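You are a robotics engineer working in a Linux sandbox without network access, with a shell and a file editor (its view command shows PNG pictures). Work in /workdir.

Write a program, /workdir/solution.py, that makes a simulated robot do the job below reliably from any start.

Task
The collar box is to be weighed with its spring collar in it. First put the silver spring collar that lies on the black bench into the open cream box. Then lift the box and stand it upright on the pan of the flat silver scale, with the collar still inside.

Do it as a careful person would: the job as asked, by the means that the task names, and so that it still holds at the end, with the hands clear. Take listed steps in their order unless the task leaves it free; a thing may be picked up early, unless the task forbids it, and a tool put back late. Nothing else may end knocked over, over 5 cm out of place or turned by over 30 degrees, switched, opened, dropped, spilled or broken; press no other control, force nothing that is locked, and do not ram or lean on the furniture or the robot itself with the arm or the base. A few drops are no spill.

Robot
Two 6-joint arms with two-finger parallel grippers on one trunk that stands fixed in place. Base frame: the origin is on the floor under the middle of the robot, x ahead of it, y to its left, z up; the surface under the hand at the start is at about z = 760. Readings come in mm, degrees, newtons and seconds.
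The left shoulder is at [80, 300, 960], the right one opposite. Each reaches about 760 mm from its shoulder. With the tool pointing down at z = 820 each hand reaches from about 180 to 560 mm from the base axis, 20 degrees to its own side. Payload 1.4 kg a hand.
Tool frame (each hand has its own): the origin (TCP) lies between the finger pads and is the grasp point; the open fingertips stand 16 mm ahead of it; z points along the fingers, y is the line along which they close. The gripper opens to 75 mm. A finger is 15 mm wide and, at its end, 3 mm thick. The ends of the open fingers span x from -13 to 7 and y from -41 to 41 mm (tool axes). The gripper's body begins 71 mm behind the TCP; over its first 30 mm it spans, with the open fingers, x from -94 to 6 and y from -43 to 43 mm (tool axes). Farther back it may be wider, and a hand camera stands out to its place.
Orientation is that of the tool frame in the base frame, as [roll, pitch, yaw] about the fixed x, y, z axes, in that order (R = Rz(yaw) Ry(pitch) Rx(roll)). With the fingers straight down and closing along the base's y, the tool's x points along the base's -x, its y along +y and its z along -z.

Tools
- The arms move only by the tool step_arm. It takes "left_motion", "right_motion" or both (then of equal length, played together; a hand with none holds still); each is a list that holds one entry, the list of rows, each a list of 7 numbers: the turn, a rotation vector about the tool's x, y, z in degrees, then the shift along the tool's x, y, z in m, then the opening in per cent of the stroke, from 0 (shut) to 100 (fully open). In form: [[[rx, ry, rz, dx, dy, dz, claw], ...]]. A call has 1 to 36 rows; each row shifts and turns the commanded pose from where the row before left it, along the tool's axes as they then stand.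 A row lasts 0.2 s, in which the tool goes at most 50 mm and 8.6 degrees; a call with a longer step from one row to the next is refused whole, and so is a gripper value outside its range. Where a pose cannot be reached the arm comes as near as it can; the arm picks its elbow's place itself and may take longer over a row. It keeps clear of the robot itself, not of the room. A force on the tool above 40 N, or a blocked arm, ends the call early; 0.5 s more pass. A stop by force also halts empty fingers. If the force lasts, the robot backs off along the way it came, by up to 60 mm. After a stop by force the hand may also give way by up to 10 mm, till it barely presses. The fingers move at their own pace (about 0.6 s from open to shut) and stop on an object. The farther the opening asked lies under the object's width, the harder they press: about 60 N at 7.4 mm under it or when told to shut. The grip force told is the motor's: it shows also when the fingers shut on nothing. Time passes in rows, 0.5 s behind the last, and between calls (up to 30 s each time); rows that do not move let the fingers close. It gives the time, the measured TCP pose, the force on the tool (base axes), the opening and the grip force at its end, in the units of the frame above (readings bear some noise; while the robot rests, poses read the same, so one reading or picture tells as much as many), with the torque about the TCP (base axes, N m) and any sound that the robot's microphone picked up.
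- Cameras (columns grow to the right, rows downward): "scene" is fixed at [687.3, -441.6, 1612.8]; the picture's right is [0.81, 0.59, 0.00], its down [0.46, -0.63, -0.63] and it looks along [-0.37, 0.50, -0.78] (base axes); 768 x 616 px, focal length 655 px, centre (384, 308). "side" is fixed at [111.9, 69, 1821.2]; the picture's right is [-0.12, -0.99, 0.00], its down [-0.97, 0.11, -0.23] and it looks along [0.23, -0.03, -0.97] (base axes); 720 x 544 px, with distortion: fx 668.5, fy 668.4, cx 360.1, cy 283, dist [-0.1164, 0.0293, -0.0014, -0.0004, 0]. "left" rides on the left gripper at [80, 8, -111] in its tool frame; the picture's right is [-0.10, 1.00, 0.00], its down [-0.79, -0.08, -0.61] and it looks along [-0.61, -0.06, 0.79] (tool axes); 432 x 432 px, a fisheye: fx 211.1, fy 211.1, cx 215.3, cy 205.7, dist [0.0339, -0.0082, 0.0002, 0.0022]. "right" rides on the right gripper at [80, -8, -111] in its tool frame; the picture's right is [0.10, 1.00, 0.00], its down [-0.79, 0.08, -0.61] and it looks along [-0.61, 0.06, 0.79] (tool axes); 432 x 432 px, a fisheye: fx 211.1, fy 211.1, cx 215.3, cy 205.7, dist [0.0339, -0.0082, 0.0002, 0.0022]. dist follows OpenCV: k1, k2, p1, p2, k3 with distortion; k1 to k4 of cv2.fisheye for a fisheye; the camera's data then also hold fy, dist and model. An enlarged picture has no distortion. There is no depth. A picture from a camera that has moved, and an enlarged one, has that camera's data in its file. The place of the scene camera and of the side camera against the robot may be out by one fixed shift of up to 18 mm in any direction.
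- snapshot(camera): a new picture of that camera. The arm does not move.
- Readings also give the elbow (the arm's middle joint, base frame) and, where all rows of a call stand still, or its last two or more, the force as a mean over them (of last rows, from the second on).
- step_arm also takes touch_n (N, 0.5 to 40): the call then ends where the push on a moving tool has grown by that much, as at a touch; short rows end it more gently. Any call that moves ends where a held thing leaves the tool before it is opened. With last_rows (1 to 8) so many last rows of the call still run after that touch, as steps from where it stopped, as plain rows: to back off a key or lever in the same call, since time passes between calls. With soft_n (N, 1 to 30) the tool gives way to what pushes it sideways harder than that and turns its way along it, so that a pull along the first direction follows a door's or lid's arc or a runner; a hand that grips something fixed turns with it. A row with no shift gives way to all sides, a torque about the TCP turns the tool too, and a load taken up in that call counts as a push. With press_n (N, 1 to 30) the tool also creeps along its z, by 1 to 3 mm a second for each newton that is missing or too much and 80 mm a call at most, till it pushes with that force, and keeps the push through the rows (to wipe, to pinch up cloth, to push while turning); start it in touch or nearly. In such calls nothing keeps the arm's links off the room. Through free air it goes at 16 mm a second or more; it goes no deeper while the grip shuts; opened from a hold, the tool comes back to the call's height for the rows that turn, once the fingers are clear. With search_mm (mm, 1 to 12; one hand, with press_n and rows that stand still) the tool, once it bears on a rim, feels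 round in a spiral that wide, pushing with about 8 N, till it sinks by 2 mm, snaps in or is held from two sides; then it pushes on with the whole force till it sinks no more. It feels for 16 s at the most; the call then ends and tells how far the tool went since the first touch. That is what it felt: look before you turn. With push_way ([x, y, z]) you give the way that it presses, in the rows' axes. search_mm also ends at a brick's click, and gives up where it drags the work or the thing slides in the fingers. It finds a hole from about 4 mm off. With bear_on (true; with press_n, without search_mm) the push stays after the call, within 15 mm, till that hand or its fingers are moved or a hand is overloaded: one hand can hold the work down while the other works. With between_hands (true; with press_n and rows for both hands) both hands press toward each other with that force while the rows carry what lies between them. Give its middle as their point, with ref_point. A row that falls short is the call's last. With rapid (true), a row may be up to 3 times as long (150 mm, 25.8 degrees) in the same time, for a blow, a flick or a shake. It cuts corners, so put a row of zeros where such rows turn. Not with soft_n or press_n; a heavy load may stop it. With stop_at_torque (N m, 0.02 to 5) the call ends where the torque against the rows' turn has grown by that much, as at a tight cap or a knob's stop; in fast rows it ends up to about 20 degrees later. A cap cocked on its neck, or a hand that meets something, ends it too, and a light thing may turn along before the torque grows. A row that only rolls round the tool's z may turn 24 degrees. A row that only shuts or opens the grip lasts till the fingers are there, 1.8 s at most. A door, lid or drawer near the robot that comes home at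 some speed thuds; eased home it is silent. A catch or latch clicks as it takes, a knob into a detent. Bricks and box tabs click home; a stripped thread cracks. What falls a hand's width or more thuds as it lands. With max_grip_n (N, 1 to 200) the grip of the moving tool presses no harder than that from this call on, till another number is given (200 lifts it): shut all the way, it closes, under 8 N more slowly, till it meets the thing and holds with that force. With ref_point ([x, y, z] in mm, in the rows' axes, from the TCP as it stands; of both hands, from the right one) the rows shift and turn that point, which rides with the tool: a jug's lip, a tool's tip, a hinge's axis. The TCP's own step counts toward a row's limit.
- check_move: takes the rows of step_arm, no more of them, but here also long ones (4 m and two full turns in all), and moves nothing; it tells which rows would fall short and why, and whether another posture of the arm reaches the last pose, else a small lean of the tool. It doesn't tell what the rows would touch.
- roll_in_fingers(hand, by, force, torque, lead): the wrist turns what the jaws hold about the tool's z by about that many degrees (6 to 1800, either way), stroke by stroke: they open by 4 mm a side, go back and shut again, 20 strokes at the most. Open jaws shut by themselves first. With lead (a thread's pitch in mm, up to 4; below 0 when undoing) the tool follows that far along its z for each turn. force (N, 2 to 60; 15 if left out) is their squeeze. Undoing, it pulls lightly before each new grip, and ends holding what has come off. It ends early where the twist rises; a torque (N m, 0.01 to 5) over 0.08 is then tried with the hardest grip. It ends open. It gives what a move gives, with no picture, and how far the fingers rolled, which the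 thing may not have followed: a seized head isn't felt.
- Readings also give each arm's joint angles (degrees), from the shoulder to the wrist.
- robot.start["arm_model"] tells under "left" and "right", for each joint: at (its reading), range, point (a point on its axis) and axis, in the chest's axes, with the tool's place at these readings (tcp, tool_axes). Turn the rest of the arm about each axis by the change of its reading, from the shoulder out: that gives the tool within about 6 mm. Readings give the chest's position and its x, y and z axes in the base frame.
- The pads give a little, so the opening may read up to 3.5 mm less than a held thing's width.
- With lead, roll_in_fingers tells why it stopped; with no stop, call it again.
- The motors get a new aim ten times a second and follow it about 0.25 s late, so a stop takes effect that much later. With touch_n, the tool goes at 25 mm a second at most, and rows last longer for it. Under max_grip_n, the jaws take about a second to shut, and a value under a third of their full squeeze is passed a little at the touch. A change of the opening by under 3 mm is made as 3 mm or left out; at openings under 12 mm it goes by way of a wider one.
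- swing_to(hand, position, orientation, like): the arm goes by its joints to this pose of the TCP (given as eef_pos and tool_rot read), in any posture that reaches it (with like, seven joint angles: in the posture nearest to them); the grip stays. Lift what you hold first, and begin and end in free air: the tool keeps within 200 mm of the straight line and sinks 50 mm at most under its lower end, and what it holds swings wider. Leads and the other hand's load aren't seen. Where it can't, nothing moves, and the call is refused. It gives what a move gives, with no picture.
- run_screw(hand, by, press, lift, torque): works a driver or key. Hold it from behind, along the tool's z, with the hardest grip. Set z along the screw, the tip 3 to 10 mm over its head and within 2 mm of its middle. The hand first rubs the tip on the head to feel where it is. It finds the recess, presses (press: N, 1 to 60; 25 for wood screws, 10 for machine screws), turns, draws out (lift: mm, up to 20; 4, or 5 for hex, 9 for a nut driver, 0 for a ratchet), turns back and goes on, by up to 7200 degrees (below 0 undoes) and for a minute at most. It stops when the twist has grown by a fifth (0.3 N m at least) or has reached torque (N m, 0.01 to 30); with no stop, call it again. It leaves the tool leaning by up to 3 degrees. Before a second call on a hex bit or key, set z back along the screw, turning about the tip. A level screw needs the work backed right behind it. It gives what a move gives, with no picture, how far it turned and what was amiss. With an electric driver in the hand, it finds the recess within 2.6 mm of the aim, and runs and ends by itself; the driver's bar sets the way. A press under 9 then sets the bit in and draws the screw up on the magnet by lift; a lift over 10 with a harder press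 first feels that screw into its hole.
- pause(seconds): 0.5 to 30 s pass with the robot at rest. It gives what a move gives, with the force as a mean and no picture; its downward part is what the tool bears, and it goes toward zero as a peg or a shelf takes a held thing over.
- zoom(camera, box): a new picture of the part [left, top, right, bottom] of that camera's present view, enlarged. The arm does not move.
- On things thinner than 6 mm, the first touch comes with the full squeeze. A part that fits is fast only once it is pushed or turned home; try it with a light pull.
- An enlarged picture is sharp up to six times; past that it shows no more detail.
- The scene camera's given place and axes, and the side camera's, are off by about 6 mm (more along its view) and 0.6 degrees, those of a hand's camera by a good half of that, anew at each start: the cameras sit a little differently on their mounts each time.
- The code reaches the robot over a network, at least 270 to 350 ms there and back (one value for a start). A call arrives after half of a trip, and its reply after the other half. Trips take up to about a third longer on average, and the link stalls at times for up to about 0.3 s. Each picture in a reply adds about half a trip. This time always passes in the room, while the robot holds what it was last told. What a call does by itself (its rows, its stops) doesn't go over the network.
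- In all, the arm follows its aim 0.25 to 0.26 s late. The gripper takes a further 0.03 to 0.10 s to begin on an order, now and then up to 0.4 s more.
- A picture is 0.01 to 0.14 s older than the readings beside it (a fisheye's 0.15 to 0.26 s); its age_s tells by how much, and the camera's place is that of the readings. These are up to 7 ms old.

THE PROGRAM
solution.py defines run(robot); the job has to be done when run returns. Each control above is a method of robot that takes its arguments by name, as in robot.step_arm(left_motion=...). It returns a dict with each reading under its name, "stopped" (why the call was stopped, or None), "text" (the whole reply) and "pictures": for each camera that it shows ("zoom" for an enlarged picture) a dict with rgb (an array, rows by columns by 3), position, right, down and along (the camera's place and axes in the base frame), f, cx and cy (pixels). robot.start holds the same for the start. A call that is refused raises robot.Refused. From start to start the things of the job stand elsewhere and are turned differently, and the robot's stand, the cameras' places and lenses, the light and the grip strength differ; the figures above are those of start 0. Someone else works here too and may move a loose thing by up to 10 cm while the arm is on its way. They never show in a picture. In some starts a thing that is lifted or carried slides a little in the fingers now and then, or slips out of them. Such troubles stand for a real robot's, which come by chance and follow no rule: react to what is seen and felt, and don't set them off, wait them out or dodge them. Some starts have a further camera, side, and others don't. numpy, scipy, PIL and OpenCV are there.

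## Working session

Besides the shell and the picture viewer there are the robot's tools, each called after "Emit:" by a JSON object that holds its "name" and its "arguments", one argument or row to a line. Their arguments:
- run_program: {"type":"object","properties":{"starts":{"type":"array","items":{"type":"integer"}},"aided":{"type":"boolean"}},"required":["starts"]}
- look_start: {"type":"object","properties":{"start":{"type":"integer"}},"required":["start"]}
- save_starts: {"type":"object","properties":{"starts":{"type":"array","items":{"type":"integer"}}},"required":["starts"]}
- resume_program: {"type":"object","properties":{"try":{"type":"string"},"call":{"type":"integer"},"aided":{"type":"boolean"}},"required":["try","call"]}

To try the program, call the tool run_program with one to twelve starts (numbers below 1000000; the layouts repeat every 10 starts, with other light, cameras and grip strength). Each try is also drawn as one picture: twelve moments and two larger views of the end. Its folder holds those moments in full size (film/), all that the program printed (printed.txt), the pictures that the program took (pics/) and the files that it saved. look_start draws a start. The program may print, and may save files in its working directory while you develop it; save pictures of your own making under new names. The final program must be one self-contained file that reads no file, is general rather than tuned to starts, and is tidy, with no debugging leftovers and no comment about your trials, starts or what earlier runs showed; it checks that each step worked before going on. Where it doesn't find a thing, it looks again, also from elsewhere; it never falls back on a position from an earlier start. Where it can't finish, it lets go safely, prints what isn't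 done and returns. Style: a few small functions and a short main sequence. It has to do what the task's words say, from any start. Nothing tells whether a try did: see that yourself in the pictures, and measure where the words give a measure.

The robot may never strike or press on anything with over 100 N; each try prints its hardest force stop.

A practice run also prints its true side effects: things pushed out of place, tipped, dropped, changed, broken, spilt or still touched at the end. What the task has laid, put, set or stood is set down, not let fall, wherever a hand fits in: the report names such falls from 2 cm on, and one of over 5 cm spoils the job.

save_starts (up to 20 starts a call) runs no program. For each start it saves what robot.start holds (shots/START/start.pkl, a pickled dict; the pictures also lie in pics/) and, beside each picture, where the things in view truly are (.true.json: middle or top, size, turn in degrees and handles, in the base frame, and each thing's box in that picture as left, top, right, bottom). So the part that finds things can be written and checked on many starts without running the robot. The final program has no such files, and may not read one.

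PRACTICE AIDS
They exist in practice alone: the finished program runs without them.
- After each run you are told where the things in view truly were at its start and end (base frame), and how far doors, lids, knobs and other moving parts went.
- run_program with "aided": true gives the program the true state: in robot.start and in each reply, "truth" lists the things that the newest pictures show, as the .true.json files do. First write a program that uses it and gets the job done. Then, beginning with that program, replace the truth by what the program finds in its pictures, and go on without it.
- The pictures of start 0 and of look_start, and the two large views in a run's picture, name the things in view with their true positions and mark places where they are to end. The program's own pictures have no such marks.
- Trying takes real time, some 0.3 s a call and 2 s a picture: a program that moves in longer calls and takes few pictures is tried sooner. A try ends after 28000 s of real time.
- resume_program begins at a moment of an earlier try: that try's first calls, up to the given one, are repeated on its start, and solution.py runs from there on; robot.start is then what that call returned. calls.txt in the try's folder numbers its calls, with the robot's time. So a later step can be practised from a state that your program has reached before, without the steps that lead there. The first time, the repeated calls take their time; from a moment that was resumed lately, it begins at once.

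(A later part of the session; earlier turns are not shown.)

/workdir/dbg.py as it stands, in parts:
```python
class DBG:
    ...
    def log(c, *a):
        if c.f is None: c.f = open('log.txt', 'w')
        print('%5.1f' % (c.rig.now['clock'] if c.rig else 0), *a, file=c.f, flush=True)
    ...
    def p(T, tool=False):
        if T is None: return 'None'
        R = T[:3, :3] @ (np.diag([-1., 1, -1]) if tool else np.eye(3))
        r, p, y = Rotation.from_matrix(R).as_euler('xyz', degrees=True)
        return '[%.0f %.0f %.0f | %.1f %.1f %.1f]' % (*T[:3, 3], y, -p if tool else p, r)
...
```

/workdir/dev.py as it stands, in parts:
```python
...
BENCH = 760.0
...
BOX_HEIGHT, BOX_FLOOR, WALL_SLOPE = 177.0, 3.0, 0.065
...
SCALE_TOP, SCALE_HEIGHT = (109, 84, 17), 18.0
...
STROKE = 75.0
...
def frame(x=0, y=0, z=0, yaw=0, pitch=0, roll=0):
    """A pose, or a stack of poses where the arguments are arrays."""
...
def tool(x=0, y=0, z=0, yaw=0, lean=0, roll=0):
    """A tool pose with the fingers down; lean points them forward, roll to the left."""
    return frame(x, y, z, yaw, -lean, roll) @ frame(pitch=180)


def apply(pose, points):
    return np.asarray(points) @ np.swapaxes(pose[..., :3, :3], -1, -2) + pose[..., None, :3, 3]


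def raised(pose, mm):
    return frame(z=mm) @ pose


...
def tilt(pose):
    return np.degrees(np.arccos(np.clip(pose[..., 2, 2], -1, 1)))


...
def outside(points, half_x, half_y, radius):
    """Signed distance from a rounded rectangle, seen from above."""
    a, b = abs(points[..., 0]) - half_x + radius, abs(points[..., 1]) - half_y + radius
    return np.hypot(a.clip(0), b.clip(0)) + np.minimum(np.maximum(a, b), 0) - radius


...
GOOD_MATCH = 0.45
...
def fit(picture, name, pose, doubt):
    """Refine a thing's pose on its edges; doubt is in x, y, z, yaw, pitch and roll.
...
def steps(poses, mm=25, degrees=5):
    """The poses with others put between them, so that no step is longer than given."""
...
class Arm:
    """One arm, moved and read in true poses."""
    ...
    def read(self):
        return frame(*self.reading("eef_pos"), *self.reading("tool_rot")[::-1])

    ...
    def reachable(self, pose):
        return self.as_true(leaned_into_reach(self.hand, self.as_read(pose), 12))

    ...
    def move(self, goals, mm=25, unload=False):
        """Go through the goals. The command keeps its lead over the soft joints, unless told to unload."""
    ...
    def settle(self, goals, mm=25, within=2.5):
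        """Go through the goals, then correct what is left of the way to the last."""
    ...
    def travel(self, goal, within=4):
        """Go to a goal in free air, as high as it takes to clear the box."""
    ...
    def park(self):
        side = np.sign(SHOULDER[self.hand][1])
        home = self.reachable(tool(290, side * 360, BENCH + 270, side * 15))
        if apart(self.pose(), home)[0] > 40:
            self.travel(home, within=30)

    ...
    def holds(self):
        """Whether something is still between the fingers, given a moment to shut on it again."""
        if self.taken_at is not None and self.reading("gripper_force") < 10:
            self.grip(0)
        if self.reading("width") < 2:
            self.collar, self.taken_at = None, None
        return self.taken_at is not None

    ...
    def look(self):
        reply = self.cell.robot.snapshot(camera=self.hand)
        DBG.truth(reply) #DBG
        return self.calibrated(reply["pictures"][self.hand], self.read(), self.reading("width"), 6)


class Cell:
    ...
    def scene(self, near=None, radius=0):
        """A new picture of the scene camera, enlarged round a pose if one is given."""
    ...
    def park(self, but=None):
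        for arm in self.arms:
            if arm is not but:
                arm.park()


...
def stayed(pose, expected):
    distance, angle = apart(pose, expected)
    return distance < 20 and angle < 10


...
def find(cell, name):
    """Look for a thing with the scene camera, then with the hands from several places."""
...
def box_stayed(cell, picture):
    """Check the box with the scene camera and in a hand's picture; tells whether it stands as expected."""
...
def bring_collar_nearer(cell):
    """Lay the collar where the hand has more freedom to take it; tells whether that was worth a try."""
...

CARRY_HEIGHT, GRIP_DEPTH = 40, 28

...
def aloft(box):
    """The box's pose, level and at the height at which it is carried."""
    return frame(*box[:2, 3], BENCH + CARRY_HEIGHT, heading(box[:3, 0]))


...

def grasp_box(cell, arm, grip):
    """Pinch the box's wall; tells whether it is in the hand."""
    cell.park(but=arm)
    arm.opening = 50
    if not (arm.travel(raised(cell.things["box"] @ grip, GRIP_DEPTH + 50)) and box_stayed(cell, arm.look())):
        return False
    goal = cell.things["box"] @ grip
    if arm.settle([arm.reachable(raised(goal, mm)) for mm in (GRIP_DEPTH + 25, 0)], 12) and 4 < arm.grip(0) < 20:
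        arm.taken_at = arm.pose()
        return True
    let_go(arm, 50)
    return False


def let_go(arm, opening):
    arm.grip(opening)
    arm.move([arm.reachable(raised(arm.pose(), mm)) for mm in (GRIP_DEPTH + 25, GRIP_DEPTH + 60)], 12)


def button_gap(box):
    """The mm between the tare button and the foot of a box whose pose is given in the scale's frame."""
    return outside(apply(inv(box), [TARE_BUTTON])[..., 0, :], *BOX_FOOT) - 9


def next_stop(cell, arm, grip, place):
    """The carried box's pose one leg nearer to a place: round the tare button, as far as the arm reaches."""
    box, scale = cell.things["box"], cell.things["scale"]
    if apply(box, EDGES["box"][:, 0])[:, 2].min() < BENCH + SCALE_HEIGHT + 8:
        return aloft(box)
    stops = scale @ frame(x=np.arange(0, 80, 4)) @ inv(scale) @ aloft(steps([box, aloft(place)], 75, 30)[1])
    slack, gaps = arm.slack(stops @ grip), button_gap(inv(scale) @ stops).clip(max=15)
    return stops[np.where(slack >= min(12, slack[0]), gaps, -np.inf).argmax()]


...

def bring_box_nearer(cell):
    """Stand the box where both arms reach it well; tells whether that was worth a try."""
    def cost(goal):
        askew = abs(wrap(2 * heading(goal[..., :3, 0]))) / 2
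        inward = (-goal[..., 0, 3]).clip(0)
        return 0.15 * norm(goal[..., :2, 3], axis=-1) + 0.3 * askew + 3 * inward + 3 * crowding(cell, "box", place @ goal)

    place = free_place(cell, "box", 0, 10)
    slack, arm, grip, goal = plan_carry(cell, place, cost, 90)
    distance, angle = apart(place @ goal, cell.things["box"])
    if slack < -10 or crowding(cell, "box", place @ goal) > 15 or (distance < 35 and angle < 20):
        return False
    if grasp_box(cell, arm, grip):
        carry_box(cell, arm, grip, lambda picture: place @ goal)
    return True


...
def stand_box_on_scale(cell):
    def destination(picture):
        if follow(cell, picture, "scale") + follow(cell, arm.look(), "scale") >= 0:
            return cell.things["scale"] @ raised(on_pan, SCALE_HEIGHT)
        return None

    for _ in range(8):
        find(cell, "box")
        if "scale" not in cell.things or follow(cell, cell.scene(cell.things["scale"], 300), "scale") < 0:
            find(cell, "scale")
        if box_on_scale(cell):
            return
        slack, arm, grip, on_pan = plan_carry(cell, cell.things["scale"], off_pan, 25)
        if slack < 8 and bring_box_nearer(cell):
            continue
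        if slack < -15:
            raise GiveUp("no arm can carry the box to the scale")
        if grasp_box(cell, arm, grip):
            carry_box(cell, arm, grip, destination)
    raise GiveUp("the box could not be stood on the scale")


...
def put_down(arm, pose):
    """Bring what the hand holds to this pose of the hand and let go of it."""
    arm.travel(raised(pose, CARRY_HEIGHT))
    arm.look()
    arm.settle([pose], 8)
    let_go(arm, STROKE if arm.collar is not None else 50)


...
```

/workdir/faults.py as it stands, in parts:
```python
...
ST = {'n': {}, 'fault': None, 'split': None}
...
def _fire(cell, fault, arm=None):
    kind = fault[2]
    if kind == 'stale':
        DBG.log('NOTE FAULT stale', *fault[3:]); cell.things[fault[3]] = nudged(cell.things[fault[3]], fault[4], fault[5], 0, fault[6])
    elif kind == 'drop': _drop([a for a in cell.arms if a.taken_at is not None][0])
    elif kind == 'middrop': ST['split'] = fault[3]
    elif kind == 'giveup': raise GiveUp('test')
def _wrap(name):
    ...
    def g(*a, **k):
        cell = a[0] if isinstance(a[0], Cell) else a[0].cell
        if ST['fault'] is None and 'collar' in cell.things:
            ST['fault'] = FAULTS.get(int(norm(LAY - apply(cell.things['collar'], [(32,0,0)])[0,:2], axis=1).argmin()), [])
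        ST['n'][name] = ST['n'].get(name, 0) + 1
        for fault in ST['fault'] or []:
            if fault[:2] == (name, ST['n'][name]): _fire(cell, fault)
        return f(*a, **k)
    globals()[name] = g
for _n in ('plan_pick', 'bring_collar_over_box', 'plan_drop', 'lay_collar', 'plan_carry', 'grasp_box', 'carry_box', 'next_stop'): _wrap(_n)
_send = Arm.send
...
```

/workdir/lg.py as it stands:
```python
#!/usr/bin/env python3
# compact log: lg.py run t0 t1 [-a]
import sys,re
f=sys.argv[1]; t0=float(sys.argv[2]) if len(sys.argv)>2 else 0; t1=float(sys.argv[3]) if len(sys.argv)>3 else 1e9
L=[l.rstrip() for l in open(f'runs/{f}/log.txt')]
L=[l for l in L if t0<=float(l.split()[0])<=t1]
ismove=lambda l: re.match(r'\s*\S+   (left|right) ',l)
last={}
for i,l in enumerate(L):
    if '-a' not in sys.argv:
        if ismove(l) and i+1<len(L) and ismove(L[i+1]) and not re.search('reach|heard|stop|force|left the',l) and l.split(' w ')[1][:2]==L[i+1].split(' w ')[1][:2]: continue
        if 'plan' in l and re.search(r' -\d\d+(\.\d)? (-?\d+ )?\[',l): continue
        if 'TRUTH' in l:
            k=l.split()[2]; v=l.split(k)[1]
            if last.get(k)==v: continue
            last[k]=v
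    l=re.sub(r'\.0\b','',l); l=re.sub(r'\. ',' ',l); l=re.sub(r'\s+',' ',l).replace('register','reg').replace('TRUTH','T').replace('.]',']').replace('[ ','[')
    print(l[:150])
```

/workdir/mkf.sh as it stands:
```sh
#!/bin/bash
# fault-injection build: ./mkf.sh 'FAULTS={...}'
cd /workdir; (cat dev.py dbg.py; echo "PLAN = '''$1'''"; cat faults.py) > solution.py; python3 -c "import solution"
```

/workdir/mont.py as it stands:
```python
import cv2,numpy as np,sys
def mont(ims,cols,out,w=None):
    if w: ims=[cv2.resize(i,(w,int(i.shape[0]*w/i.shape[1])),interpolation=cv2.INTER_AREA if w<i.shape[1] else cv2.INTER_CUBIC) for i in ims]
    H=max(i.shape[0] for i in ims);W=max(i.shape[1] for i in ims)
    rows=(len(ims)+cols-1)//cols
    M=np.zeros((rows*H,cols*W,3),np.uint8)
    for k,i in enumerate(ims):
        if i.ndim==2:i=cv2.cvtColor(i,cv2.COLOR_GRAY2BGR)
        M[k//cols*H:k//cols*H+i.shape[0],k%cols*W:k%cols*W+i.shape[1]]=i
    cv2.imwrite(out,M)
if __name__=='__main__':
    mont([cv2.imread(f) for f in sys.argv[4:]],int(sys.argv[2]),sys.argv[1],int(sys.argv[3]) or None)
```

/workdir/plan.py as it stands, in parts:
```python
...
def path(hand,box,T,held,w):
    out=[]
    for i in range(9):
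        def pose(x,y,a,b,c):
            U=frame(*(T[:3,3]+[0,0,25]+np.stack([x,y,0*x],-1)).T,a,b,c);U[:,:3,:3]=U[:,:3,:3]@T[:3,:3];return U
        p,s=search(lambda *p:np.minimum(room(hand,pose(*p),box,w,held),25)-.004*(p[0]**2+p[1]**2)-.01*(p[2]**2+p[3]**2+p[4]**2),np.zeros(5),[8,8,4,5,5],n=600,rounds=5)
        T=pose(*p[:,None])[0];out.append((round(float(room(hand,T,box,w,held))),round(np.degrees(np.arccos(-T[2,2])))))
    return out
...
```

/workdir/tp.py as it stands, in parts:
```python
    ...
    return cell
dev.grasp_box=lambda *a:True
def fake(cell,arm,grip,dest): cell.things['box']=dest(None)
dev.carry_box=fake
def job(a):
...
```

View /workdir/v/a.png

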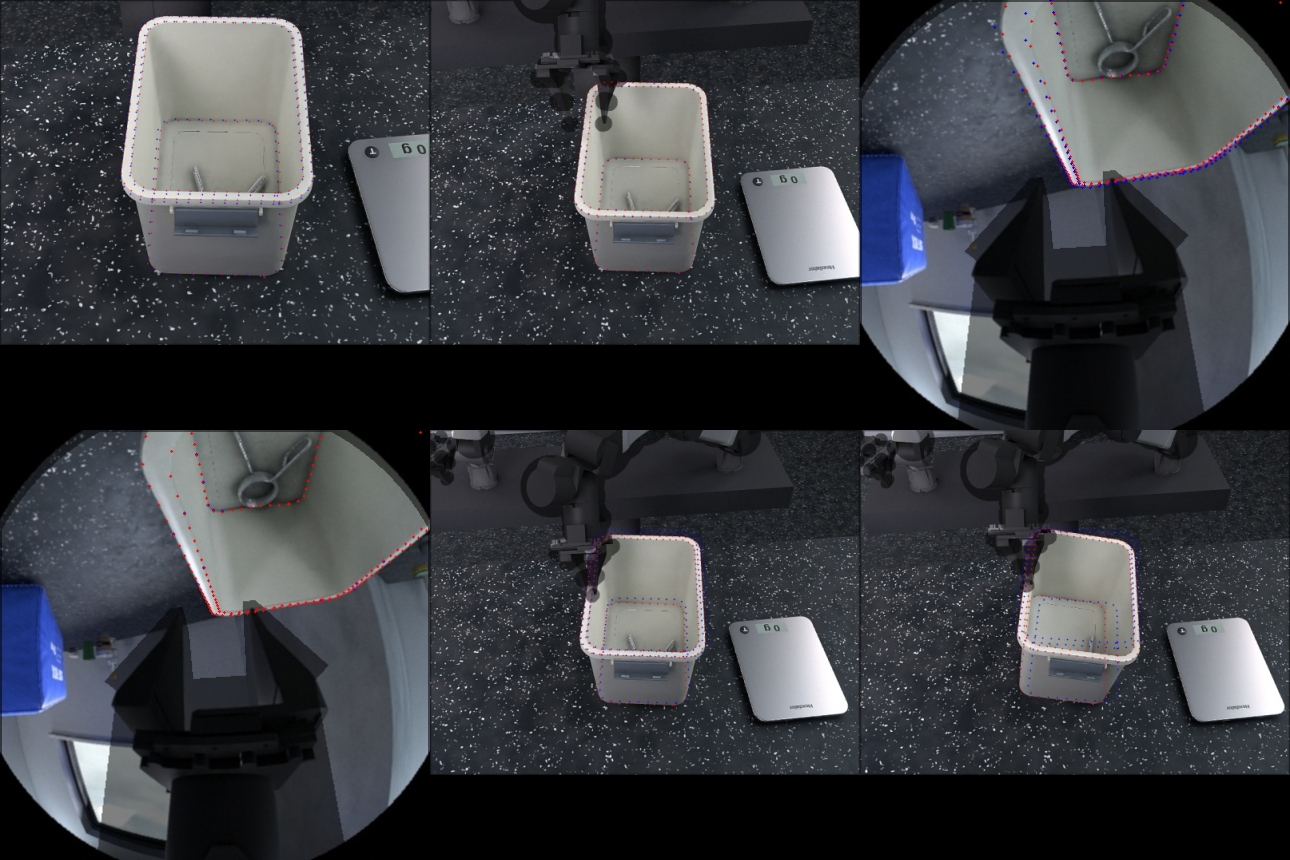

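```bash
cd /workdir && ./lg.py 011_start117 226 330 | grep "grip\|T box" | cut -c1-60 | xargs | cut -c1-900; python3 - <<'E'
s=open('dev.py').read()
def sub(a,b,new):
    global s
    i=s.index(a); j=s.index(b,i); s=s[:i]+new+s[j:]
def rep(a,b):
    global s
    assert s.count(a)==1,(a,s.count(a)); s=s.replace(a,b)
sub("def next_stop(","def bring_box_nearer(",'''def next_stop(cell, arm, grip, stop, place):
    """The carried box's pose one leg nearer to a place: round the tare button, as far as the arm reaches."""
    scale = cell.things["scale"]
    stops = scale @ frame(x=np.arange(0, 80, 4)) @ inv(scale) @ steps([stop, aloft(place)], 75, 30)[1]
    slack, gaps = arm.slack(stops @ grip), button_gap(inv(scale) @ stops).clip(max=15)
    return stops[np.where(slack >= min(12, slack[0]), gaps, -np.inf).argmax()]


def watch_box(cell, arm, grip):
    """See where the carried box hangs; gives the picture and the grip as it is now."""
    expected = arm.pose() @ inv(grip)
    picture = cell.scene(expected, 330)
    seen, match = fit(picture, "box", expected, (5, 5, 7, 2, 3, 3))
    cell.things["box"] = seen if match > GOOD_MATCH else expected
    return picture, inv(cell.things["box"]) @ arm.pose()


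def lower_box(cell, arm, grip):
    """Lower the box straight down onto whatever is under it."""
    pose = arm.pose()
    over_scale = outside(apply(inv(cell.things["scale"]), [pose[:3, 3]])[0], *SCALE_TOP) < 15
    arm.move([raised(pose, BENCH + over_scale * SCALE_HEIGHT + grip[2, 3] - pose[2, 3])], 5, unload=True)


def carry_box(cell, arm, planned, destination):
    """Carry the box to destination(picture), or back if that gives None. With a poor hold it is set down early."""
    origin, grip, lost = cell.things["box"], planned, False
    stops = [aloft(origin)]
    for _ in range(14):
        free = arm.settle([stop @ grip for stop in stops[-2:]], 10, within=6)
        if not arm.holds():
            return
        picture, grip = watch_box(cell, arm, grip)
        DBG.log('grip', DBG.p(grip, 1)) #DBG
        place = None if lost else destination(picture)
        if place is None:
            place, lost = origin, True
        if stayed(stops[-1], aloft(place)):
            if arm.settle([raised(place, 10) @ grip], 8, within=3):
                arm.move([raised(place, -3) @ grip], 5, unload=True)
                return
            break
        firm = grip[2, 3] < BOX_HEIGHT - 7 and tilt(grip @ inv(planned)) < 7
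        clear_below = button_gap(inv(cell.things["scale"]) @ cell.things["box"]) > 5
        if clear_below and not (free and firm and arm.slack(aloft(place) @ grip) > -15):
            DBG.log('NOTE early', free, DBG.p(grip, 1), round(tilt(grip @ inv(planned)))) #DBG
            break
        stops.append(next_stop(cell, arm, grip, stops[-1], place))
    lower_box(cell, arm, grip)


def move_box(cell, arm, grip, destination):
    """Pinch the box's wall, carry it if it is in the hand, and let go."""
    cell.park(but=arm)
    arm.opening = BOX_OPENING
    if not (arm.travel(raised(cell.things["box"] @ grip, GRIP_DEPTH + 50)) and box_stayed(cell, arm.look())):
        return
    goal = cell.things["box"] @ grip
    if arm.settle([arm.reachable(raised(goal, mm)) for mm in (GRIP_DEPTH + 25, 0)], 12) and 4 < arm.grip(0) < 20:
        arm.taken_at = arm.pose()
        carry_box(cell, arm, grip, destination)
    let_go(arm, BOX_OPENING)


''')
sub("def grasp_box(","def let_go(","")
rep("CARRY_HEIGHT, GRIP_DEPTH = 40, 28","CARRY_HEIGHT, GRIP_DEPTH, BOX_OPENING = 40, 28, 50")
rep('''    if grasp_box(cell, arm, grip):
        carry_box(cell, arm, grip, lambda picture: place @ goal)
''','''    move_box(cell, arm, grip, lambda picture: place @ goal)
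''')
rep('''        if grasp_box(cell, arm, grip):
            carry_box(cell, arm, grip, destination)
''','''        move_box(cell, arm, grip, destination)
''')
rep("let_go(arm, STROKE if arm.collar is not None else 50)","let_go(arm, BOX_OPENING if arm.collar is None else STROKE)")
rep('''    for _ in range(8):
        find(cell, "box")
        if "scale" not''','''    for _ in range(12):
        find(cell, "box")
        if "scale" not''')
open('dev.py','w').write(s)
t=open('tp.py').read()
t=t.replace("dev.grasp_box=lambda *a:True\n","").replace("dev.carry_box=fake","dev.move_box=fake")
open('tp.py','w').write(t)
f=open('faults.py').read().replace("'grasp_box'","'move_box'")
open('faults.py','w').write(f)
E
grep -h "^ *[0-9.]* grip " runs/01[01]*/log.txt runs/00[89]*/log.txt | wc -l; python3 - <<'E'
import re,glob,sys
sys.path.insert(0,'/workdir')
from dev import *
# spread of the measured grip's tilt and height in earlier carries
T=[];Z=[]
for f in glob.glob('/workdir/runs/01*/log.txt')+glob.glob('/workdir/runs/00[89]*/log.txt'):
    if '117' in f or '101' in f or '009_start12' in f: continue
    for l in open(f):
        m=re.match(r'\s*\S+ grip \[(.*?)\]',l)
        if m:
            x,y,z,yaw,lean,roll=map(float,m[1].replace('|','').split()); g=tool(x,y,z,yaw,lean,roll)
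            n=g[:3,1]*np.sign(g[1,1]*y); T.append(np.degrees(np.arcsin(n[2]))); Z.append(z)
print(np.percentile(T,[0,5,50,95,100]).round(1),np.percentile(Z,[0,5,50,95,100]))
E
```

```text
227.9 T box [685, -143, 863] -20 8 756 227.9 grip [-6 -92 181 | -1.4 43.3 2.7] 234.5 T box [509, 37, 884] -7 21 749 251.9 T box [457, 50, 848] -11 0 760 275 T box [458, 47, 886] -12 2 794 275 grip [13 -86 145 | -2.6 24.1 7.1] 280.1 T box [496, 110, 888] -18 1 796 280.1 grip [13 -85 143 | -3 24.2 7.3] 286.7 T box [574, 171, 884] -24 2 791 286.7 grip [13 -86 142 | -3.3 24.1 7.6] 291.8 T box [613, 231, 880] -30 2 787 291.8 grip [11 -87 142 | -3.3 24.3 7.8] 298 T box [615, 292, 882] -37 1 792 298 grip [10 -87 143 | -3.2 24 7.5] 314.7 T box [620, 294, 866] -37 0 778
228
[-11.7  -8.7  -7.6  -6.5  -4.7] [138. 141. 147. 156. 165.]
```

```bash
cd /workdir && sed -i 's/tilt(grip @ inv(planned)) < 7$/tilt(grip @ inv(planned)) < 10/' dev.py && python3 - <<'E'
f=open('faults.py').read()
f=f.replace("    elif kind == 'giveup'","    elif kind == 'blocked': ST['blocked'] = True\n    elif kind == 'relay': find(cell, 'scale'); DBG.log('NOTE FAULT relay', bring_collar_nearer(cell)); find(cell, 'collar')\n    elif kind == 'giveup'")
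f+='''_settle = Arm.settle
def _settle2(self, *a, **k):
    r = _settle(self, *a, **k)
    return r and not ST.pop('blocked', False)
Arm.settle = _settle2
'''
open('faults.py','w').write(f)
E
./mkf.sh 'FAULTS={0:[("next_stop",2,"blocked")],2:[("next_stop",2,"stale","scale",60,170,0)],3:[("plan_pick",1,"relay"),("next_stop",3,"giveup")],4:[("lay_collar",1,"middrop",0.3),("next_stop",3,"drop")],6:[("plan_drop",1,"middrop",0.95),("next_stop",4,"drop")]}'
```

```text
(no output)
```

Emit:
{"name": "run_program", "arguments": {
  "starts": [101,117,120,122,123,124,126],
  "aided": true
}}

```text
start 101: the program ran to its end; ended at 146 s after 82 calls; force stops 0; side effects: none; picture: runs/012_start101/film.png
truly, at the start (base frame, mm): spring collar middle [652.0, -229.0, 771.0], turned 157.0 degrees; A-marked box middle [568.0, -27.0, 848.0], turned 11.0 degrees; kitchen scale pan top [548.0, 228.0, 778.0], turned -90.0 degrees; kitchen scale tare button middle [444.0, 173.0, 779.0], slid to -0.0 (shut 0.0, open 2.0); kitchen scale middle [530.0, 228.0, 769.0], turned -90.0 degrees; grey latch tongue middle [420.0, -55.0, 904.0], turned to 0.0 degrees (shut 0.0, open 20.0); A-marked box front latch middle [430.0, -53.0, 911.0], turned to 165.0 degrees (shut 0.0, open 165.0); collar grip middle [676.0, -223.0, 775.0], turned to -0.0 degrees (shut 0.0, open 40.0); A-marked box rear latch middle [706.0, -1.0, 911.0], turned to 165.0 degrees (shut 0.0, open 165.0); grey latch tongue middle [716.0, 1.0, 904.0], turned to 0.0 degrees (shut 0.0, open 20.0)
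truly, at the end (base frame, mm): spring collar middle [564.0, 210.0, 792.0], turned 148.0 degrees; A-marked box top [544.0, 235.0, 781.0], turned -34.0 degrees; A-marked box middle [544.0, 235.0, 866.0], turned -34.0 degrees; kitchen scale pan top [548.0, 228.0, 778.0], turned -90.0 degrees; kitchen scale tare button middle [444.0, 173.0, 779.0], slid to -0.0 (shut 0.0, open 2.0); kitchen scale middle [530.0, 228.0, 769.0], turned -90.0 degrees; collar grip middle [588.0, 211.0, 796.0], turned to -0.0 degrees (shut 0.0, open 40.0); A-marked box rear latch middle [661.0, 157.0, 929.0], turned to 165.0 degrees (shut 0.0, open 165.0); grey latch tongue middle [669.0, 152.0, 922.0], turned to 0.0 degrees (shut 0.0, open 20.0)
truly, parts that move: kitchen scale tare button slides from 0 (shut) to 2 (open) mm: -0 at the start, -0 to -0 on the way, -0 at the end; grey latch tongue turns from 0 (shut) to 20 (open) degrees: 0 at the start, 0 to 0 on the way, 0 at the end; A-marked box front latch turns from 0 (shut) to 165 (open) degrees: 165 at the start, 165 to 165 on the way, 165 at the end; collar grip turns from 0 (shut) to 40 (open) degrees: -0 at the start, -0 to 2.8 on the way, -0 at the end; A-marked box rear latch turns from 0 (shut) to 165 (open) degrees: 165 at the start, 165 to 165 on the way, 165 at the end; grey latch tongue turns from 0 (shut) to 20 (open) degrees: 0 at the start, 0 to 0 on the way, 0 at the end; grey latch tongue turns from 0 (shut) to 20 (open) degrees: 0 at the start, 0 to 0 on the way, 0 at the end; grey strap end turns from 0 (shut) to 33 (open) degrees: -0 at the start, -0 to -0 on the way, -0 at the end

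start 117: the program ran to its end; ended at 159 s after 86 calls; force stops 0; side effects: none; picture: runs/012_start117/film.png
truly, at the start (base frame, mm): spring collar middle [625.0, -284.0, 771.0], turned -133.0 degrees; A-marked box top [539.0, 33.0, 763.0], turned -8.0 degrees; A-marked box middle [539.0, 33.0, 848.0], turned -8.0 degrees; kitchen scale pan top [615.0, 290.0, 778.0], turned -90.0 degrees; kitchen scale tare button middle [511.0, 235.0, 779.0], slid to -0.0 (shut 0.0, open 2.0); kitchen scale middle [597.0, 290.0, 769.0], turned -90.0 degrees; grey latch tongue middle [390.0, 53.0, 904.0], turned to 0.0 degrees (shut 0.0, open 20.0); A-marked box front latch middle [400.0, 52.0, 911.0], turned to 165.0 degrees (shut 0.0, open 165.0); collar grip middle [628.0, -260.0, 775.0], turned to -0.0 degrees (shut 0.0, open 40.0); A-marked box rear latch middle [678.0, 14.0, 911.0], turned to 165.0 degrees (shut 0.0, open 165.0); grey latch tongue middle [688.0, 13.0, 904.0], turned to 0.0 degrees (shut 0.0, open 20.0)
truly, at the end (base frame, mm): spring collar middle [649.0, 264.0, 792.0], turned 155.0 degrees; A-marked box top [618.0, 294.0, 781.0], turned -39.0 degrees; A-marked box middle [618.0, 294.0, 866.0], turned -39.0 degrees; kitchen scale pan top [615.0, 290.0, 778.0], turned -90.0 degrees; kitchen scale tare button middle [511.0, 235.0, 779.0], slid to -0.0 (shut 0.0, open 2.0); kitchen scale middle [597.0, 290.0, 769.0], turned -90.0 degrees
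truly, parts that move: kitchen scale tare button slides from 0 (shut) to 2 (open) mm: -0 at the start, -0 to -0 on the way, -0 at the end; grey latch tongue turns from 0 (shut) to 20 (open) degrees: 0 at the start, 0 to 0 on the way, 0 at the end; A-marked box front latch turns from 0 (shut) to 165 (open) degrees: 165 at the start, 165 to 165 on the way, 165 at the end; collar grip turns from 0 (shut) to 40 (open) degrees: -0 at the start, -0 to 2.9 on the way, -0 at the end; A-marked box rear latch turns from 0 (shut) to 165 (open) degrees: 165 at the start, 165 to 165 on the way, 165 at the end; grey latch tongue turns from 0 (shut) to 20 (open) degrees: 0 at the start, 0 to 0 on the way, 0 at the end; grey latch tongue turns from 0 (shut) to 20 (open) degrees: 0 at the start, 0 to 0 on the way, 0 at the end; grey strap end turns from 0 (shut) to 33 (open) degrees: -0 at the start, -0 to -0 on the way, -0 at the end

start 120: the program ran to its end; ended at 177 s after 96 calls; force stops 0; side effects: none; picture: runs/012_start120/film.png
truly, at the start (base frame, mm): spring collar middle [459.0, -160.0, 771.0], turned 142.0 degrees; A-marked box middle [412.0, 56.0, 848.0], turned -176.0 degrees; kitchen scale pan top [364.0, 290.0, 778.0], turned -90.0 degrees; kitchen scale middle [346.0, 290.0, 769.0], turned -90.0 degrees; kitchen scale tare button middle [260.0, 235.0, 779.0], slid to -0.0 (shut 0.0, open 2.0); collar grip middle [482.0, -161.0, 775.0], turned to -0.0 degrees (shut 0.0, open 40.0); A-marked box front latch middle [552.0, 65.0, 911.0], turned to 165.0 degrees (shut 0.0, open 165.0); grey latch tongue middle [562.0, 66.0, 904.0], turned to 0.0 degrees (shut 0.0, open 20.0); grey latch tongue middle [262.0, 46.0, 904.0], turned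 to 0.0 degrees (shut 0.0, open 20.0)
truly, at the end (base frame, mm): spring collar middle [389.0, 268.0, 792.0], turned 140.0 degrees; A-marked box top [361.0, 292.0, 781.0], turned 144.0 degrees; A-marked box middle [361.0, 292.0, 866.0], turned 144.0 degrees; kitchen scale pan top [364.0, 290.0, 778.0], turned -90.0 degrees; A-marked box front latch middle [475.0, 209.0, 929.0], turned to 165.0 degrees (shut 0.0, open 165.0); grey latch tongue middle [483.0, 203.0, 922.0], turned to 0.0 degrees (shut 0.0, open 20.0); kitchen scale middle [346.0, 290.0, 769.0], turned -90.0 degrees; collar grip middle [413.0, 266.0, 796.0], turned to -0.0 degrees (shut 0.0, open 40.0); kitchen scale tare button middle [260.0, 235.0, 779.0], slid to -0.0 (shut 0.0, open 2.0)
truly, parts that move: kitchen scale tare button slides from 0 (shut) to 2 (open) mm: -0 at the start, -0 to -0 on the way, -0 at the end; collar grip turns from 0 (shut) to 40 (open) degrees: -0 at the start, -0 to 3.1 on the way, -0 at the end; A-marked box front latch turns from 0 (shut) to 165 (open) degrees: 165 at the start, 165 to 165 on the way, 165 at the end; grey latch tongue turns from 0 (shut) to 20 (open) degrees: 0 at the start, 0 to 0 on the way, 0 at the end; grey latch tongue turns from 0 (shut) to 20 (open) degrees: 0 at the start, 0 to 0 on the way, 0 at the end; A-marked box rear latch turns from 0 (shut) to 165 (open) degrees: 165 at the start, 165 to 165 on the way, 165 at the end; grey latch tongue turns from 0 (shut) to 20 (open) degrees: 0 at the start, 0 to 0 on the way, 0 at the end; grey latch tongue turns from 0 (shut) to 20 (open) degrees: 0 at the start, 0 to 0 on the way, 0 at the end

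start 122: the program ran to its end; ended at 198 s after 115 calls; force stops 0; side effects: none; picture: runs/012_start122/film.png
truly, at the start (base frame, mm): spring collar middle [503.0, -215.0, 771.0], turned 180.0 degrees; A-marked box top [476.0, 19.0, 763.0], turned 180.0 degrees; A-marked box middle [476.0, 19.0, 848.0], turned 180.0 degrees; kitchen scale pan top [548.0, 255.0, 778.0], turned -90.0 degrees; kitchen scale tare button middle [444.0, 200.0, 779.0], slid to -0.0 (shut 0.0, open 2.0); kitchen scale middle [530.0, 255.0, 769.0], turned -90.0 degrees; collar grip middle [523.0, -201.0, 775.0], turned to -0.0 degrees (shut 0.0, open 40.0); A-marked box front latch middle [617.0, 18.0, 911.0], turned to 165.0 degrees (shut 0.0, open 165.0); grey latch tongue middle [626.0, 18.0, 904.0], turned to 0.0 degrees (shut 0.0, open 20.0)
truly, at the end (base frame, mm): spring collar middle [569.0, 241.0, 792.0], turned 141.0 degrees; A-marked box top [549.0, 261.0, 781.0], turned 142.0 degrees; A-marked box middle [549.0, 261.0, 866.0], turned 142.0 degrees; kitchen scale pan top [548.0, 255.0, 778.0], turned -90.0 degrees; kitchen scale tare button middle [444.0, 200.0, 779.0], slid to -0.0 (shut 0.0, open 2.0); kitchen scale middle [530.0, 255.0, 769.0], turned -90.0 degrees; collar grip middle [593.0, 239.0, 796.0], turned to -0.0 degrees (shut 0.0, open 40.0); A-marked box front latch middle [659.0, 174.0, 929.0], turned to 165.0 degrees (shut 0.0, open 165.0); grey latch tongue middle [667.0, 168.0, 922.0], turned to 0.0 degrees (shut 0.0, open 20.0)
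truly, parts that move: kitchen scale tare button slides from 0 (shut) to 2 (open) mm: -0 at the start, -0 to -0 on the way, -0 at the end; collar grip turns from 0 (shut) to 40 (open) degrees: -0 at the start, -0 to 4.7 on the way, -0 at the end; A-marked box front latch turns from 0 (shut) to 165 (open) degrees: 165 at the start, 165 to 165 on the way, 165 at the end; grey latch tongue turns from 0 (shut) to 20 (open) degrees: 0 at the start, 0 to 0 on the way, 0 at the end; grey strap end turns from 0 (shut) to 33 (open) degrees: -0 at the start, -0 to -0 on the way, -0 at the end; A-marked box rear latch turns from 0 (shut) to 165 (open) degrees: 165 at the start, 165 to 165 on the way, 165 at the end; grey latch tongue turns from 0 (shut) to 20 (open) degrees: 0 at the start, 0 to 0 on the way, 0 at the end; grey latch tongue turns from 0 (shut) to 20 (open) degrees: 0 at the start, 0 to 0 on the way, 0 at the end

start 123: the program ran to its end; ended at 171 s after 95 calls; force stops 0; side effects: none; picture: runs/012_start123/film.png
truly, at the start (base frame, mm): spring collar middle [564.0, -164.0, 771.0], turned -178.0 degrees; A-marked box top [457.0, 16.0, 763.0], turned 4.0 degrees; A-marked box middle [457.0, 16.0, 848.0], turned 4.0 degrees; kitchen scale pan top [485.0, 240.0, 778.0], turned -90.0 degrees; kitchen scale middle [467.0, 240.0, 769.0], turned -90.0 degrees; kitchen scale tare button middle [381.0, 185.0, 779.0], slid to -0.0 (shut 0.0, open 2.0); collar grip middle [583.0, -150.0, 775.0], turned to -0.0 degrees (shut 0.0, open 40.0); grey latch tongue middle [307.0, 5.0, 904.0], turned to 0.0 degrees (shut 0.0, open 20.0); A-marked box rear latch middle [597.0, 26.0, 911.0], turned to 165.0 degrees (shut 0.0, open 165.0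); grey latch tongue middle [607.0, 27.0, 904.0], turned to 0.0 degrees (shut 0.0, open 20.0)
truly, at the end (base frame, mm): spring collar middle [488.0, 22.0, 774.0], turned -172.0 degrees; A-marked box top [463.0, 21.0, 763.0], turned 5.0 degrees; A-marked box middle [463.0, 21.0, 848.0], turned 5.0 degrees; kitchen scale pan top [485.0, 240.0, 778.0], turned -90.0 degrees; kitchen scale tare button middle [381.0, 185.0, 779.0], slid to -0.0 (shut 0.0, open 2.0); kitchen scale middle [467.0, 240.0, 769.0], turned -90.0 degrees; A-marked box front latch middle [323.0, 8.0, 911.0], turned to 165.0 degrees (shut 0.0, open 165.0); grey latch tongue middle [313.0, 8.0, 904.0], turned to 0.0 degrees (shut 0.0, open 20.0)
truly, parts that move: kitchen scale tare button slides from 0 (shut) to 2 (open) mm: -0 at the start, -0 to -0 on the way, -0 at the end; collar grip turns from 0 (shut) to 40 (open) degrees: -0 at the start, -0 to 2.6 on the way, -0 at the end; grey latch tongue turns from 0 (shut) to 20 (open) degrees: 0 at the start, 0 to 0 on the way, 0 at the end; A-marked box rear latch turns from 0 (shut) to 165 (open) degrees: 165 at the start, 165 to 165 on the way, 165 at the end; grey latch tongue turns from 0 (shut) to 20 (open) degrees: 0 at the start, 0 to 0 on the way, 0 at the end; grey latch tongue turns from 0 (shut) to 20 (open) degrees: 0 at the start, 0 to 0 on the way, 0 at the end; grey strap end turns from 0 (shut) to 33 (open) degrees: -0 at the start, -0 to -0 on the way, -0 at the end; A-marked box lid handle slides from 0 (shut) to 22 (open) mm: -0 at the start, -0 to -0 on the way, -0 at the end
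Not done: standing the box on the scale (test)

start 124: the program ran to its end; ended at 180 s after 67 calls; force stops 0; side effects: collar grip is still touched; picture: runs/012_start124/film.png
truly, at the start (base frame, mm): spring collar middle [367.0, -209.0, 771.0], turned -94.0 degrees; A-marked box top [520.0, 93.0, 763.0], turned 0.0 degrees; A-marked box middle [520.0, 93.0, 848.0], turned 0.0 degrees; kitchen scale pan top [498.0, 303.0, 778.0], turned -90.0 degrees; kitchen scale tare button middle [394.0, 248.0, 779.0], slid to -0.0 (shut 0.0, open 2.0); kitchen scale middle [480.0, 303.0, 769.0], turned -90.0 degrees; collar grip middle [354.0, -189.0, 775.0], turned to -0.0 degrees (shut 0.0, open 40.0); A-marked box front latch middle [379.0, 93.0, 911.0], turned to 165.0 degrees (shut 0.0, open 165.0); grey latch tongue middle [370.0, 93.0, 904.0], turned to 0.0 degrees (shut 0.0, open 20.0); A-marked box rear latch middle [661.0, 93.0, 911.0], turned to 165.0 degrees (shut 0.0, open 165.0); grey latch tongue middle [670.0, 93.0, 904.0], turned to 0.0 degrees (shut 0.0, open 20.0)
truly, at the end (base frame, mm): spring collar middle [248.0, -365.0, 1030.0], turned 168.0 degrees; A-marked box top [520.0, 93.0, 763.0], turned 0.0 degrees; A-marked box middle [520.0, 93.0, 848.0], turned 0.0 degrees; kitchen scale pan top [498.0, 303.0, 778.0], turned -90.0 degrees; collar grip middle [268.0, -355.0, 1021.0], turned to -0.0 degrees (shut 0.0, open 40.0); kitchen scale tare button middle [394.0, 248.0, 779.0], slid to -0.0 (shut 0.0, open 2.0); grey latch tongue middle [370.0, 93.0, 904.0], turned to 0.0 degrees (shut 0.0, open 20.0); A-marked box front latch middle [379.0, 93.0, 911.0], turned to 165.0 degrees (shut 0.0, open 165.0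); kitchen scale middle [480.0, 303.0, 769.0], turned -90.0 degrees
truly, parts that move: kitchen scale tare button slides from 0 (shut) to 2 (open) mm: -0 at the start, -0 to -0 on the way, -0 at the end; collar grip turns from 0 (shut) to 40 (open) degrees: -0 at the start, -0 to 2.2 on the way, -0 at the end; A-marked box front latch turns from 0 (shut) to 165 (open) degrees: 165 at the start, 165 to 165 on the way, 165 at the end; grey latch tongue turns from 0 (shut) to 20 (open) degrees: 0 at the start, 0 to 0 on the way, 0 at the end; A-marked box rear latch turns from 0 (shut) to 165 (open) degrees: 165 at the start, 165 to 165 on the way, 165 at the end; grey latch tongue turns from 0 (shut) to 20 (open) degrees: 0 at the start, 0 to 0 on the way, 0 at the end; grey latch tongue turns from 0 (shut) to 20 (open) degrees: 0 at the start, 0 to 0 on the way, 0 at the end; grey strap end turns from 0 (shut) to 33 (open) degrees: -0 at the start, -0 to -0 on the way, -0 at the end
Not done: putting the collar into the box and standing the box on the scale (the collar was not found)

start 126: the program ran to its end; ended at 120 s after 73 calls; force stops 0; side effects: collar was dropped, not set down; spring collar was let fall 23 cm into its place; picture: runs/012_start126/film.png
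truly, at the start (base frame, mm): spring collar middle [344.0, -239.0, 771.0], turned 162.0 degrees; A-marked box top [425.0, -21.0, 763.0], turned -173.0 degrees; A-marked box middle [425.0, -21.0, 848.0], turned -173.0 degrees; kitchen scale pan top [498.0, 223.0, 778.0], turned -90.0 degrees; collar grip middle [367.0, -232.0, 775.0], turned to -0.0 degrees (shut 0.0, open 40.0); kitchen scale middle [480.0, 223.0, 769.0], turned -90.0 degrees; kitchen scale tare button middle [394.0, 168.0, 779.0], slid to -0.0 (shut 0.0, open 2.0); A-marked box front latch middle [565.0, -3.0, 911.0], turned to 165.0 degrees (shut 0.0, open 165.0); grey latch tongue middle [574.0, -2.0, 904.0], turned to 0.0 degrees (shut 0.0, open 20.0)
truly, at the end (base frame, mm): spring collar middle [483.0, 188.0, 792.0], turned 136.0 degrees; A-marked box top [497.0, 230.0, 781.0], turned 141.0 degrees; A-marked box middle [497.0, 230.0, 866.0], turned 141.0 degrees; kitchen scale pan top [498.0, 223.0, 778.0], turned -90.0 degrees; grey latch tongue middle [381.0, 325.0, 922.0], turned to 0.0 degrees (shut 0.0, open 20.0); A-marked box rear latch middle [388.0, 319.0, 929.0], turned to 165.0 degrees (shut 0.0, open 165.0); kitchen scale tare button middle [394.0, 168.0, 779.0], slid to -0.0 (shut 0.0, open 2.0); kitchen scale middle [480.0, 223.0, 769.0], turned -90.0 degrees; collar grip middle [507.0, 185.0, 796.0], turned to -0.0 degrees (shut 0.0, open 40.0); A-marked box front latch middle [606.0, 141.0, 929.0], turned to 165.0 degrees (shut 0.0, open 165.0); grey latch tongue middle [614.0, 135.0, 922.0], turned to 0.0 degrees (shut 0.0, open 20.0)
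truly, parts that move: collar grip turns from 0 (shut) to 40 (open) degrees: -0 at the start, -0 to 2.5 on the way, -0 at the end; kitchen scale tare button slides from 0 (shut) to 2 (open) mm: -0 at the start, -0 to -0 on the way, -0 at the end; A-marked box front latch turns from 0 (shut) to 165 (open) degrees: 165 at the start, 165 to 165 on the way, 165 at the end; grey latch tongue turns from 0 (shut) to 20 (open) degrees: 0 at the start, 0 to 0 on the way, 0 at the end; A-marked box rear latch turns from 0 (shut) to 165 (open) degrees: 165 at the start, 165 to 165 on the way, 165 at the end; grey latch tongue turns from 0 (shut) to 20 (open) degrees: 0 at the start, 0 to 0 on the way, 0 at the end; grey latch tongue turns from 0 (shut) to 20 (open) degrees: 0 at the start, 0 to 0 on the way, 0 at the end; grey latch tongue turns from 0 (shut) to 20 (open) degrees: 0 at the start, 0 to 0 on the way, 0 at the end
```

```bash
cd /workdir; for s in 101 117 120 122 123 126; do echo $s $(grep -h "NOTE \(FAULT\|followed\|gone\|early\|lost\)" runs/012_start$s/log.txt | cut -c1-70 | tr -s ' ') z: $(grep -h "^ *[0-9.]* grip " runs/012_start$s/log.txt | awk '{print $5}'); done; ./lg.py 012_start124 42 85 | grep -v " reg \| fit " | cut -c1-130; ls runs/012_start124/pics | tail -32 | xargs
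```

```text
101 z: 135 134 133 135 135 135
117 z: 156 145 141 143 141 142
120 108.4 NOTE early False [1 90 144 | 2.0 19.4 -7.2] 2 z: 147 146 144 148 147 150 149
122 100.1 NOTE FAULT stale scale 60 170 0 103.9 NOTE gone scale -1 0.25 103.9 NOTE gone scale -1 0.23 126.9 NOTE gone scale -1 0.28 z: 150 151 148 149 150 143 141 139 137 140 138
123 50.3 NOTE FAULT relay True z: 149 147 147
126 39.0 NOTE FAULT drop [473 -53 1017 | 4.6 34.8 -4.8] 90.7 NOTE FAULT drop [570 239 945 | -23.1 26.4 -9.5] z: 146 145 143 144 165
 45.5 right 1 [582 109 1035 | -0.6 59.7 25.7] F [-2 -3 -5] w 60.3 50.9
 45.5 T collar [549, 93, 1013] -160 22 975
 45.5 reg: few 16 3 3
 45.5 NOTE held [-2 -0 0 | 0.5 1.1 0.2] 0.65
 45.5 T collar [549, 94, 1013] -160 22 975
 45.5 follow box 1 0.86
 45.5 follow box 1 0.84
 45.5 to [597 109 966 | 0.7 52.6 22.4]
 48.8 right 3 [593 105 1064 | -8 60.1 33.3] F [1 1 1] w 60.3 50.7
 48.8 NOTE FAULT drop [593 105 1064 | -8 60.1 33.3]
 57.7 right 1 [596 109 959 | 1.3 51.8 21.6] F [-11 -9 -3] w 0 39.4
 57.7 to [597 112 866 | 3.6 46.8 15.8]
 62 right 1 [597 113 866 | 3.6 46.5 15.9] F [-6 -4 0] w 0 39.4
 62 to [598 106 791 | 2 44.3 8.2]
 64.8 right 9 [599 106 792 | 1 45.2 9.9] F [-12 -9 2] w 0 39.8
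 64.8 T collar [568, 84, 774] -166 0 763
 79.3 right 29 [590 106 1005 | -1.3 55.1 25.8] F [1 2 -2] w 39.7 0
 79.3 to [512 80 1010 | 39.8 43 0.6]
 81.5 right 7 [517 78 1017 | 38.3 43.9 2.3] F [8 6 1] w 39.9 0
 81.5 T collar [492, 53, 997] -137 3 982
 81.5 T box [520, 93, 848] 0 0 760
 81.5 T scale [480, 303, 769] -90 0 760
 81.5 NOTE in box 0.28
 81.5 to [290 -360 1030 | -15 2 0]
049_right.json 049_right.png 053_left.json 053_left.png 056_scene.json 056_scene.png 057_zoom.json 057_zoom.png 058_scene.json 058_scene.png 059_zoom.json 059_zoom.png 060_zoom.json 060_zoom.png 062_zoom.json 062_zoom.png 064_right.json 064_right.png 067_right.json 067_right.png 070_right.json 070_right.png 073_right.json 073_right.png 077_left.json 077_left.png 080_left.json 080_left.png 083_left.json 083_left.png 086_left.json 086_left.png
```

```bash
cd /workdir && python3 mont.py v/a.png 3 400 $(ls runs/012_start124/pics/*right.png | tail -7 | head -3)
```

```text
(no output)
```

View /workdir/v/a.png

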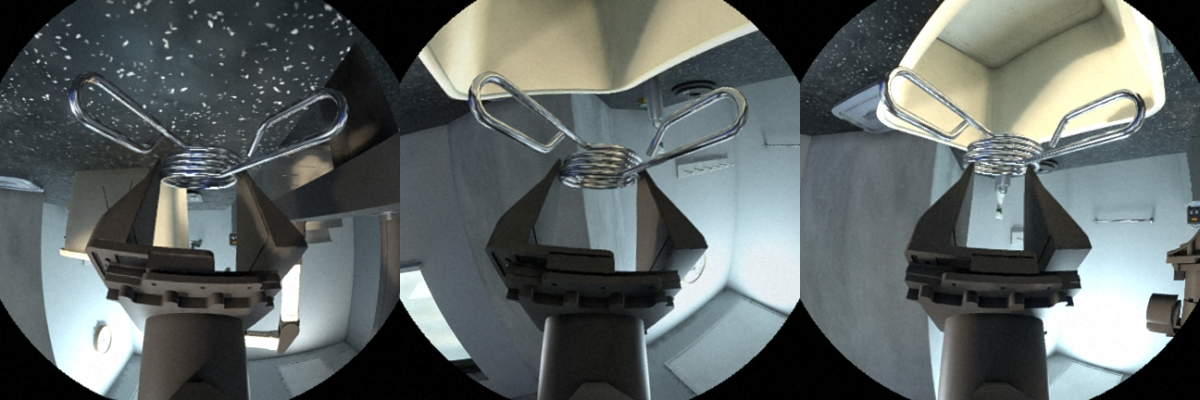

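```bash
cd /workdir && ./lg.py 012_start124 33 45.5 -a | grep -v " reg \|T " | cut -c1-170; ./lg.py 012_start126 88 112 | grep -v " reg \| fit \|T collar" | cut -c1-130; grep -il "slip\|left the" runs/00[1-5]*/*.txt | head; grep -ih "slip\|left the\|no longer" runs/00[1-9]*/*.txt | cut -c1-260 | head -5
```

```text
 34.4 right 3 [368 -178 777 | 80.7 42.1 2.4] F [0 -1 2] w 60.3 50.9
 36.5 right 6 [357 -179 837 | 78.9 41.3 5] F [-2 -0 -4] w 60.3 50.3
 36.5 fit 10 collar [357 -173 817 | -95 -0.5 -1.8] -> [356 -176 817 | -95 -1.9 -2.1] 0.72 hand vis 0.82
 36.5 NOTE held [3 -1 -0 | -0.1 -1.4 -0.3] 0.72
 36.5 drop plan 17 [62 9 4 45 6] [18 20 22 25 26 28 30 30 30 30 30]
 36.5 to [580 107 1042 | -1.6 60.2 26.9]
 43.3 right 24 [581 106 1045 | 1.4 59.8 23.5] F [-10 -10 -6] w 60.3 50.9
 44.4 right 1 [581 108 1027 | 0.1 59.1 24.9] F [7 5 0] w 60.3 51.1
 45.5 right 1 [582 109 1035 | -0.6 59.7 25.7] F [-2 -3 -5] w 60.3 50.9
 45.5 reg: few 16 3 3
 45.5 fit 11 collar [589 117 1018 | -159.6 18.9 -10.7] -> [591 117 1019 | -159.2 20.1 -10.3] 0.65 hand vis 0.85
 45.5 NOTE held [-2 -0 0 | 0.5 1.1 0.2] 0.65
 45.5 fit 12 box [526 94 763 | 0.1 -1.3 0] -> [526 94 764 | 0.2 -1.3 -0] 0.80 zoom vis 0.84
 45.5 follow box 1 0.86
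 45.5 fit 13 box [526 94 763 | 0.1 -1.3 0] -> [533 98 765 | -0.8 0.5 1.1] 0.51 hand vis 0.39
 45.5 follow box 1 0.84
 45.5 fit 14 box [533 98 765 | -0.8 0.5 1.1] -> [535 99 764 | -0.8 0.5 1.5] 0.52 hand vis 0.39
 45.5 to [597 109 966 | 0.7 52.6 22.4]
 90.7 left 8 [570 239 945 | -23.1 26.4 -9.5] F [-15 -1 -8] w 8.8 52.7
 90.7 T box [541, 162, 891] 152 1 800
 90.7 grip [-8 89 144 | 3.6 26 -8.2]
 90.7 follow scale 0 0.96
 90.7 reg: few 16 14 11
 90.7 follow scale 1 0.88
 90.7 NOTE FAULT drop [570 239 945 | -23.1 26.4 -9.5]
 96.5 to [545 294 944 | -35.1 26 -8.2]
101.2 left 1 [548 294 946 | -35.4 27.1 -7.4] F [14 1 3] w 10.6 52.6
101.2 T box [501, 225, 867] 142 0 778
101.2 T scale [480, 223, 769] -90 0 760
101.2 grip [-8 92 165 | 3 26.9 -7.8]
101.2 follow scale 0 1.15
101.2 reg: few 4 18 18
101.2 follow scale 0 0.78
101.2 to [547 295 954 | -35.7 26.9 -7.8]
109.7 left 5 [547 296 945 | -36.4 27.1 -7.1] F [-5 -1 -1] w 10.4 53
111.3 left 3 [547 296 943 | -36.1 27 -7.3] F [1 1 0] w 50.4 0.1
runs/004_start2/log.txt
left [477. 111. 982.] err [-2.7  1.9 -7.3] [ 1.3  1.3 -0.3] F [1.5, -0.4, 0.8] w 0.0 40.9 stopped in row 1 (left hand): the held thing left the tool; the commanded pose is now the measured one 
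```

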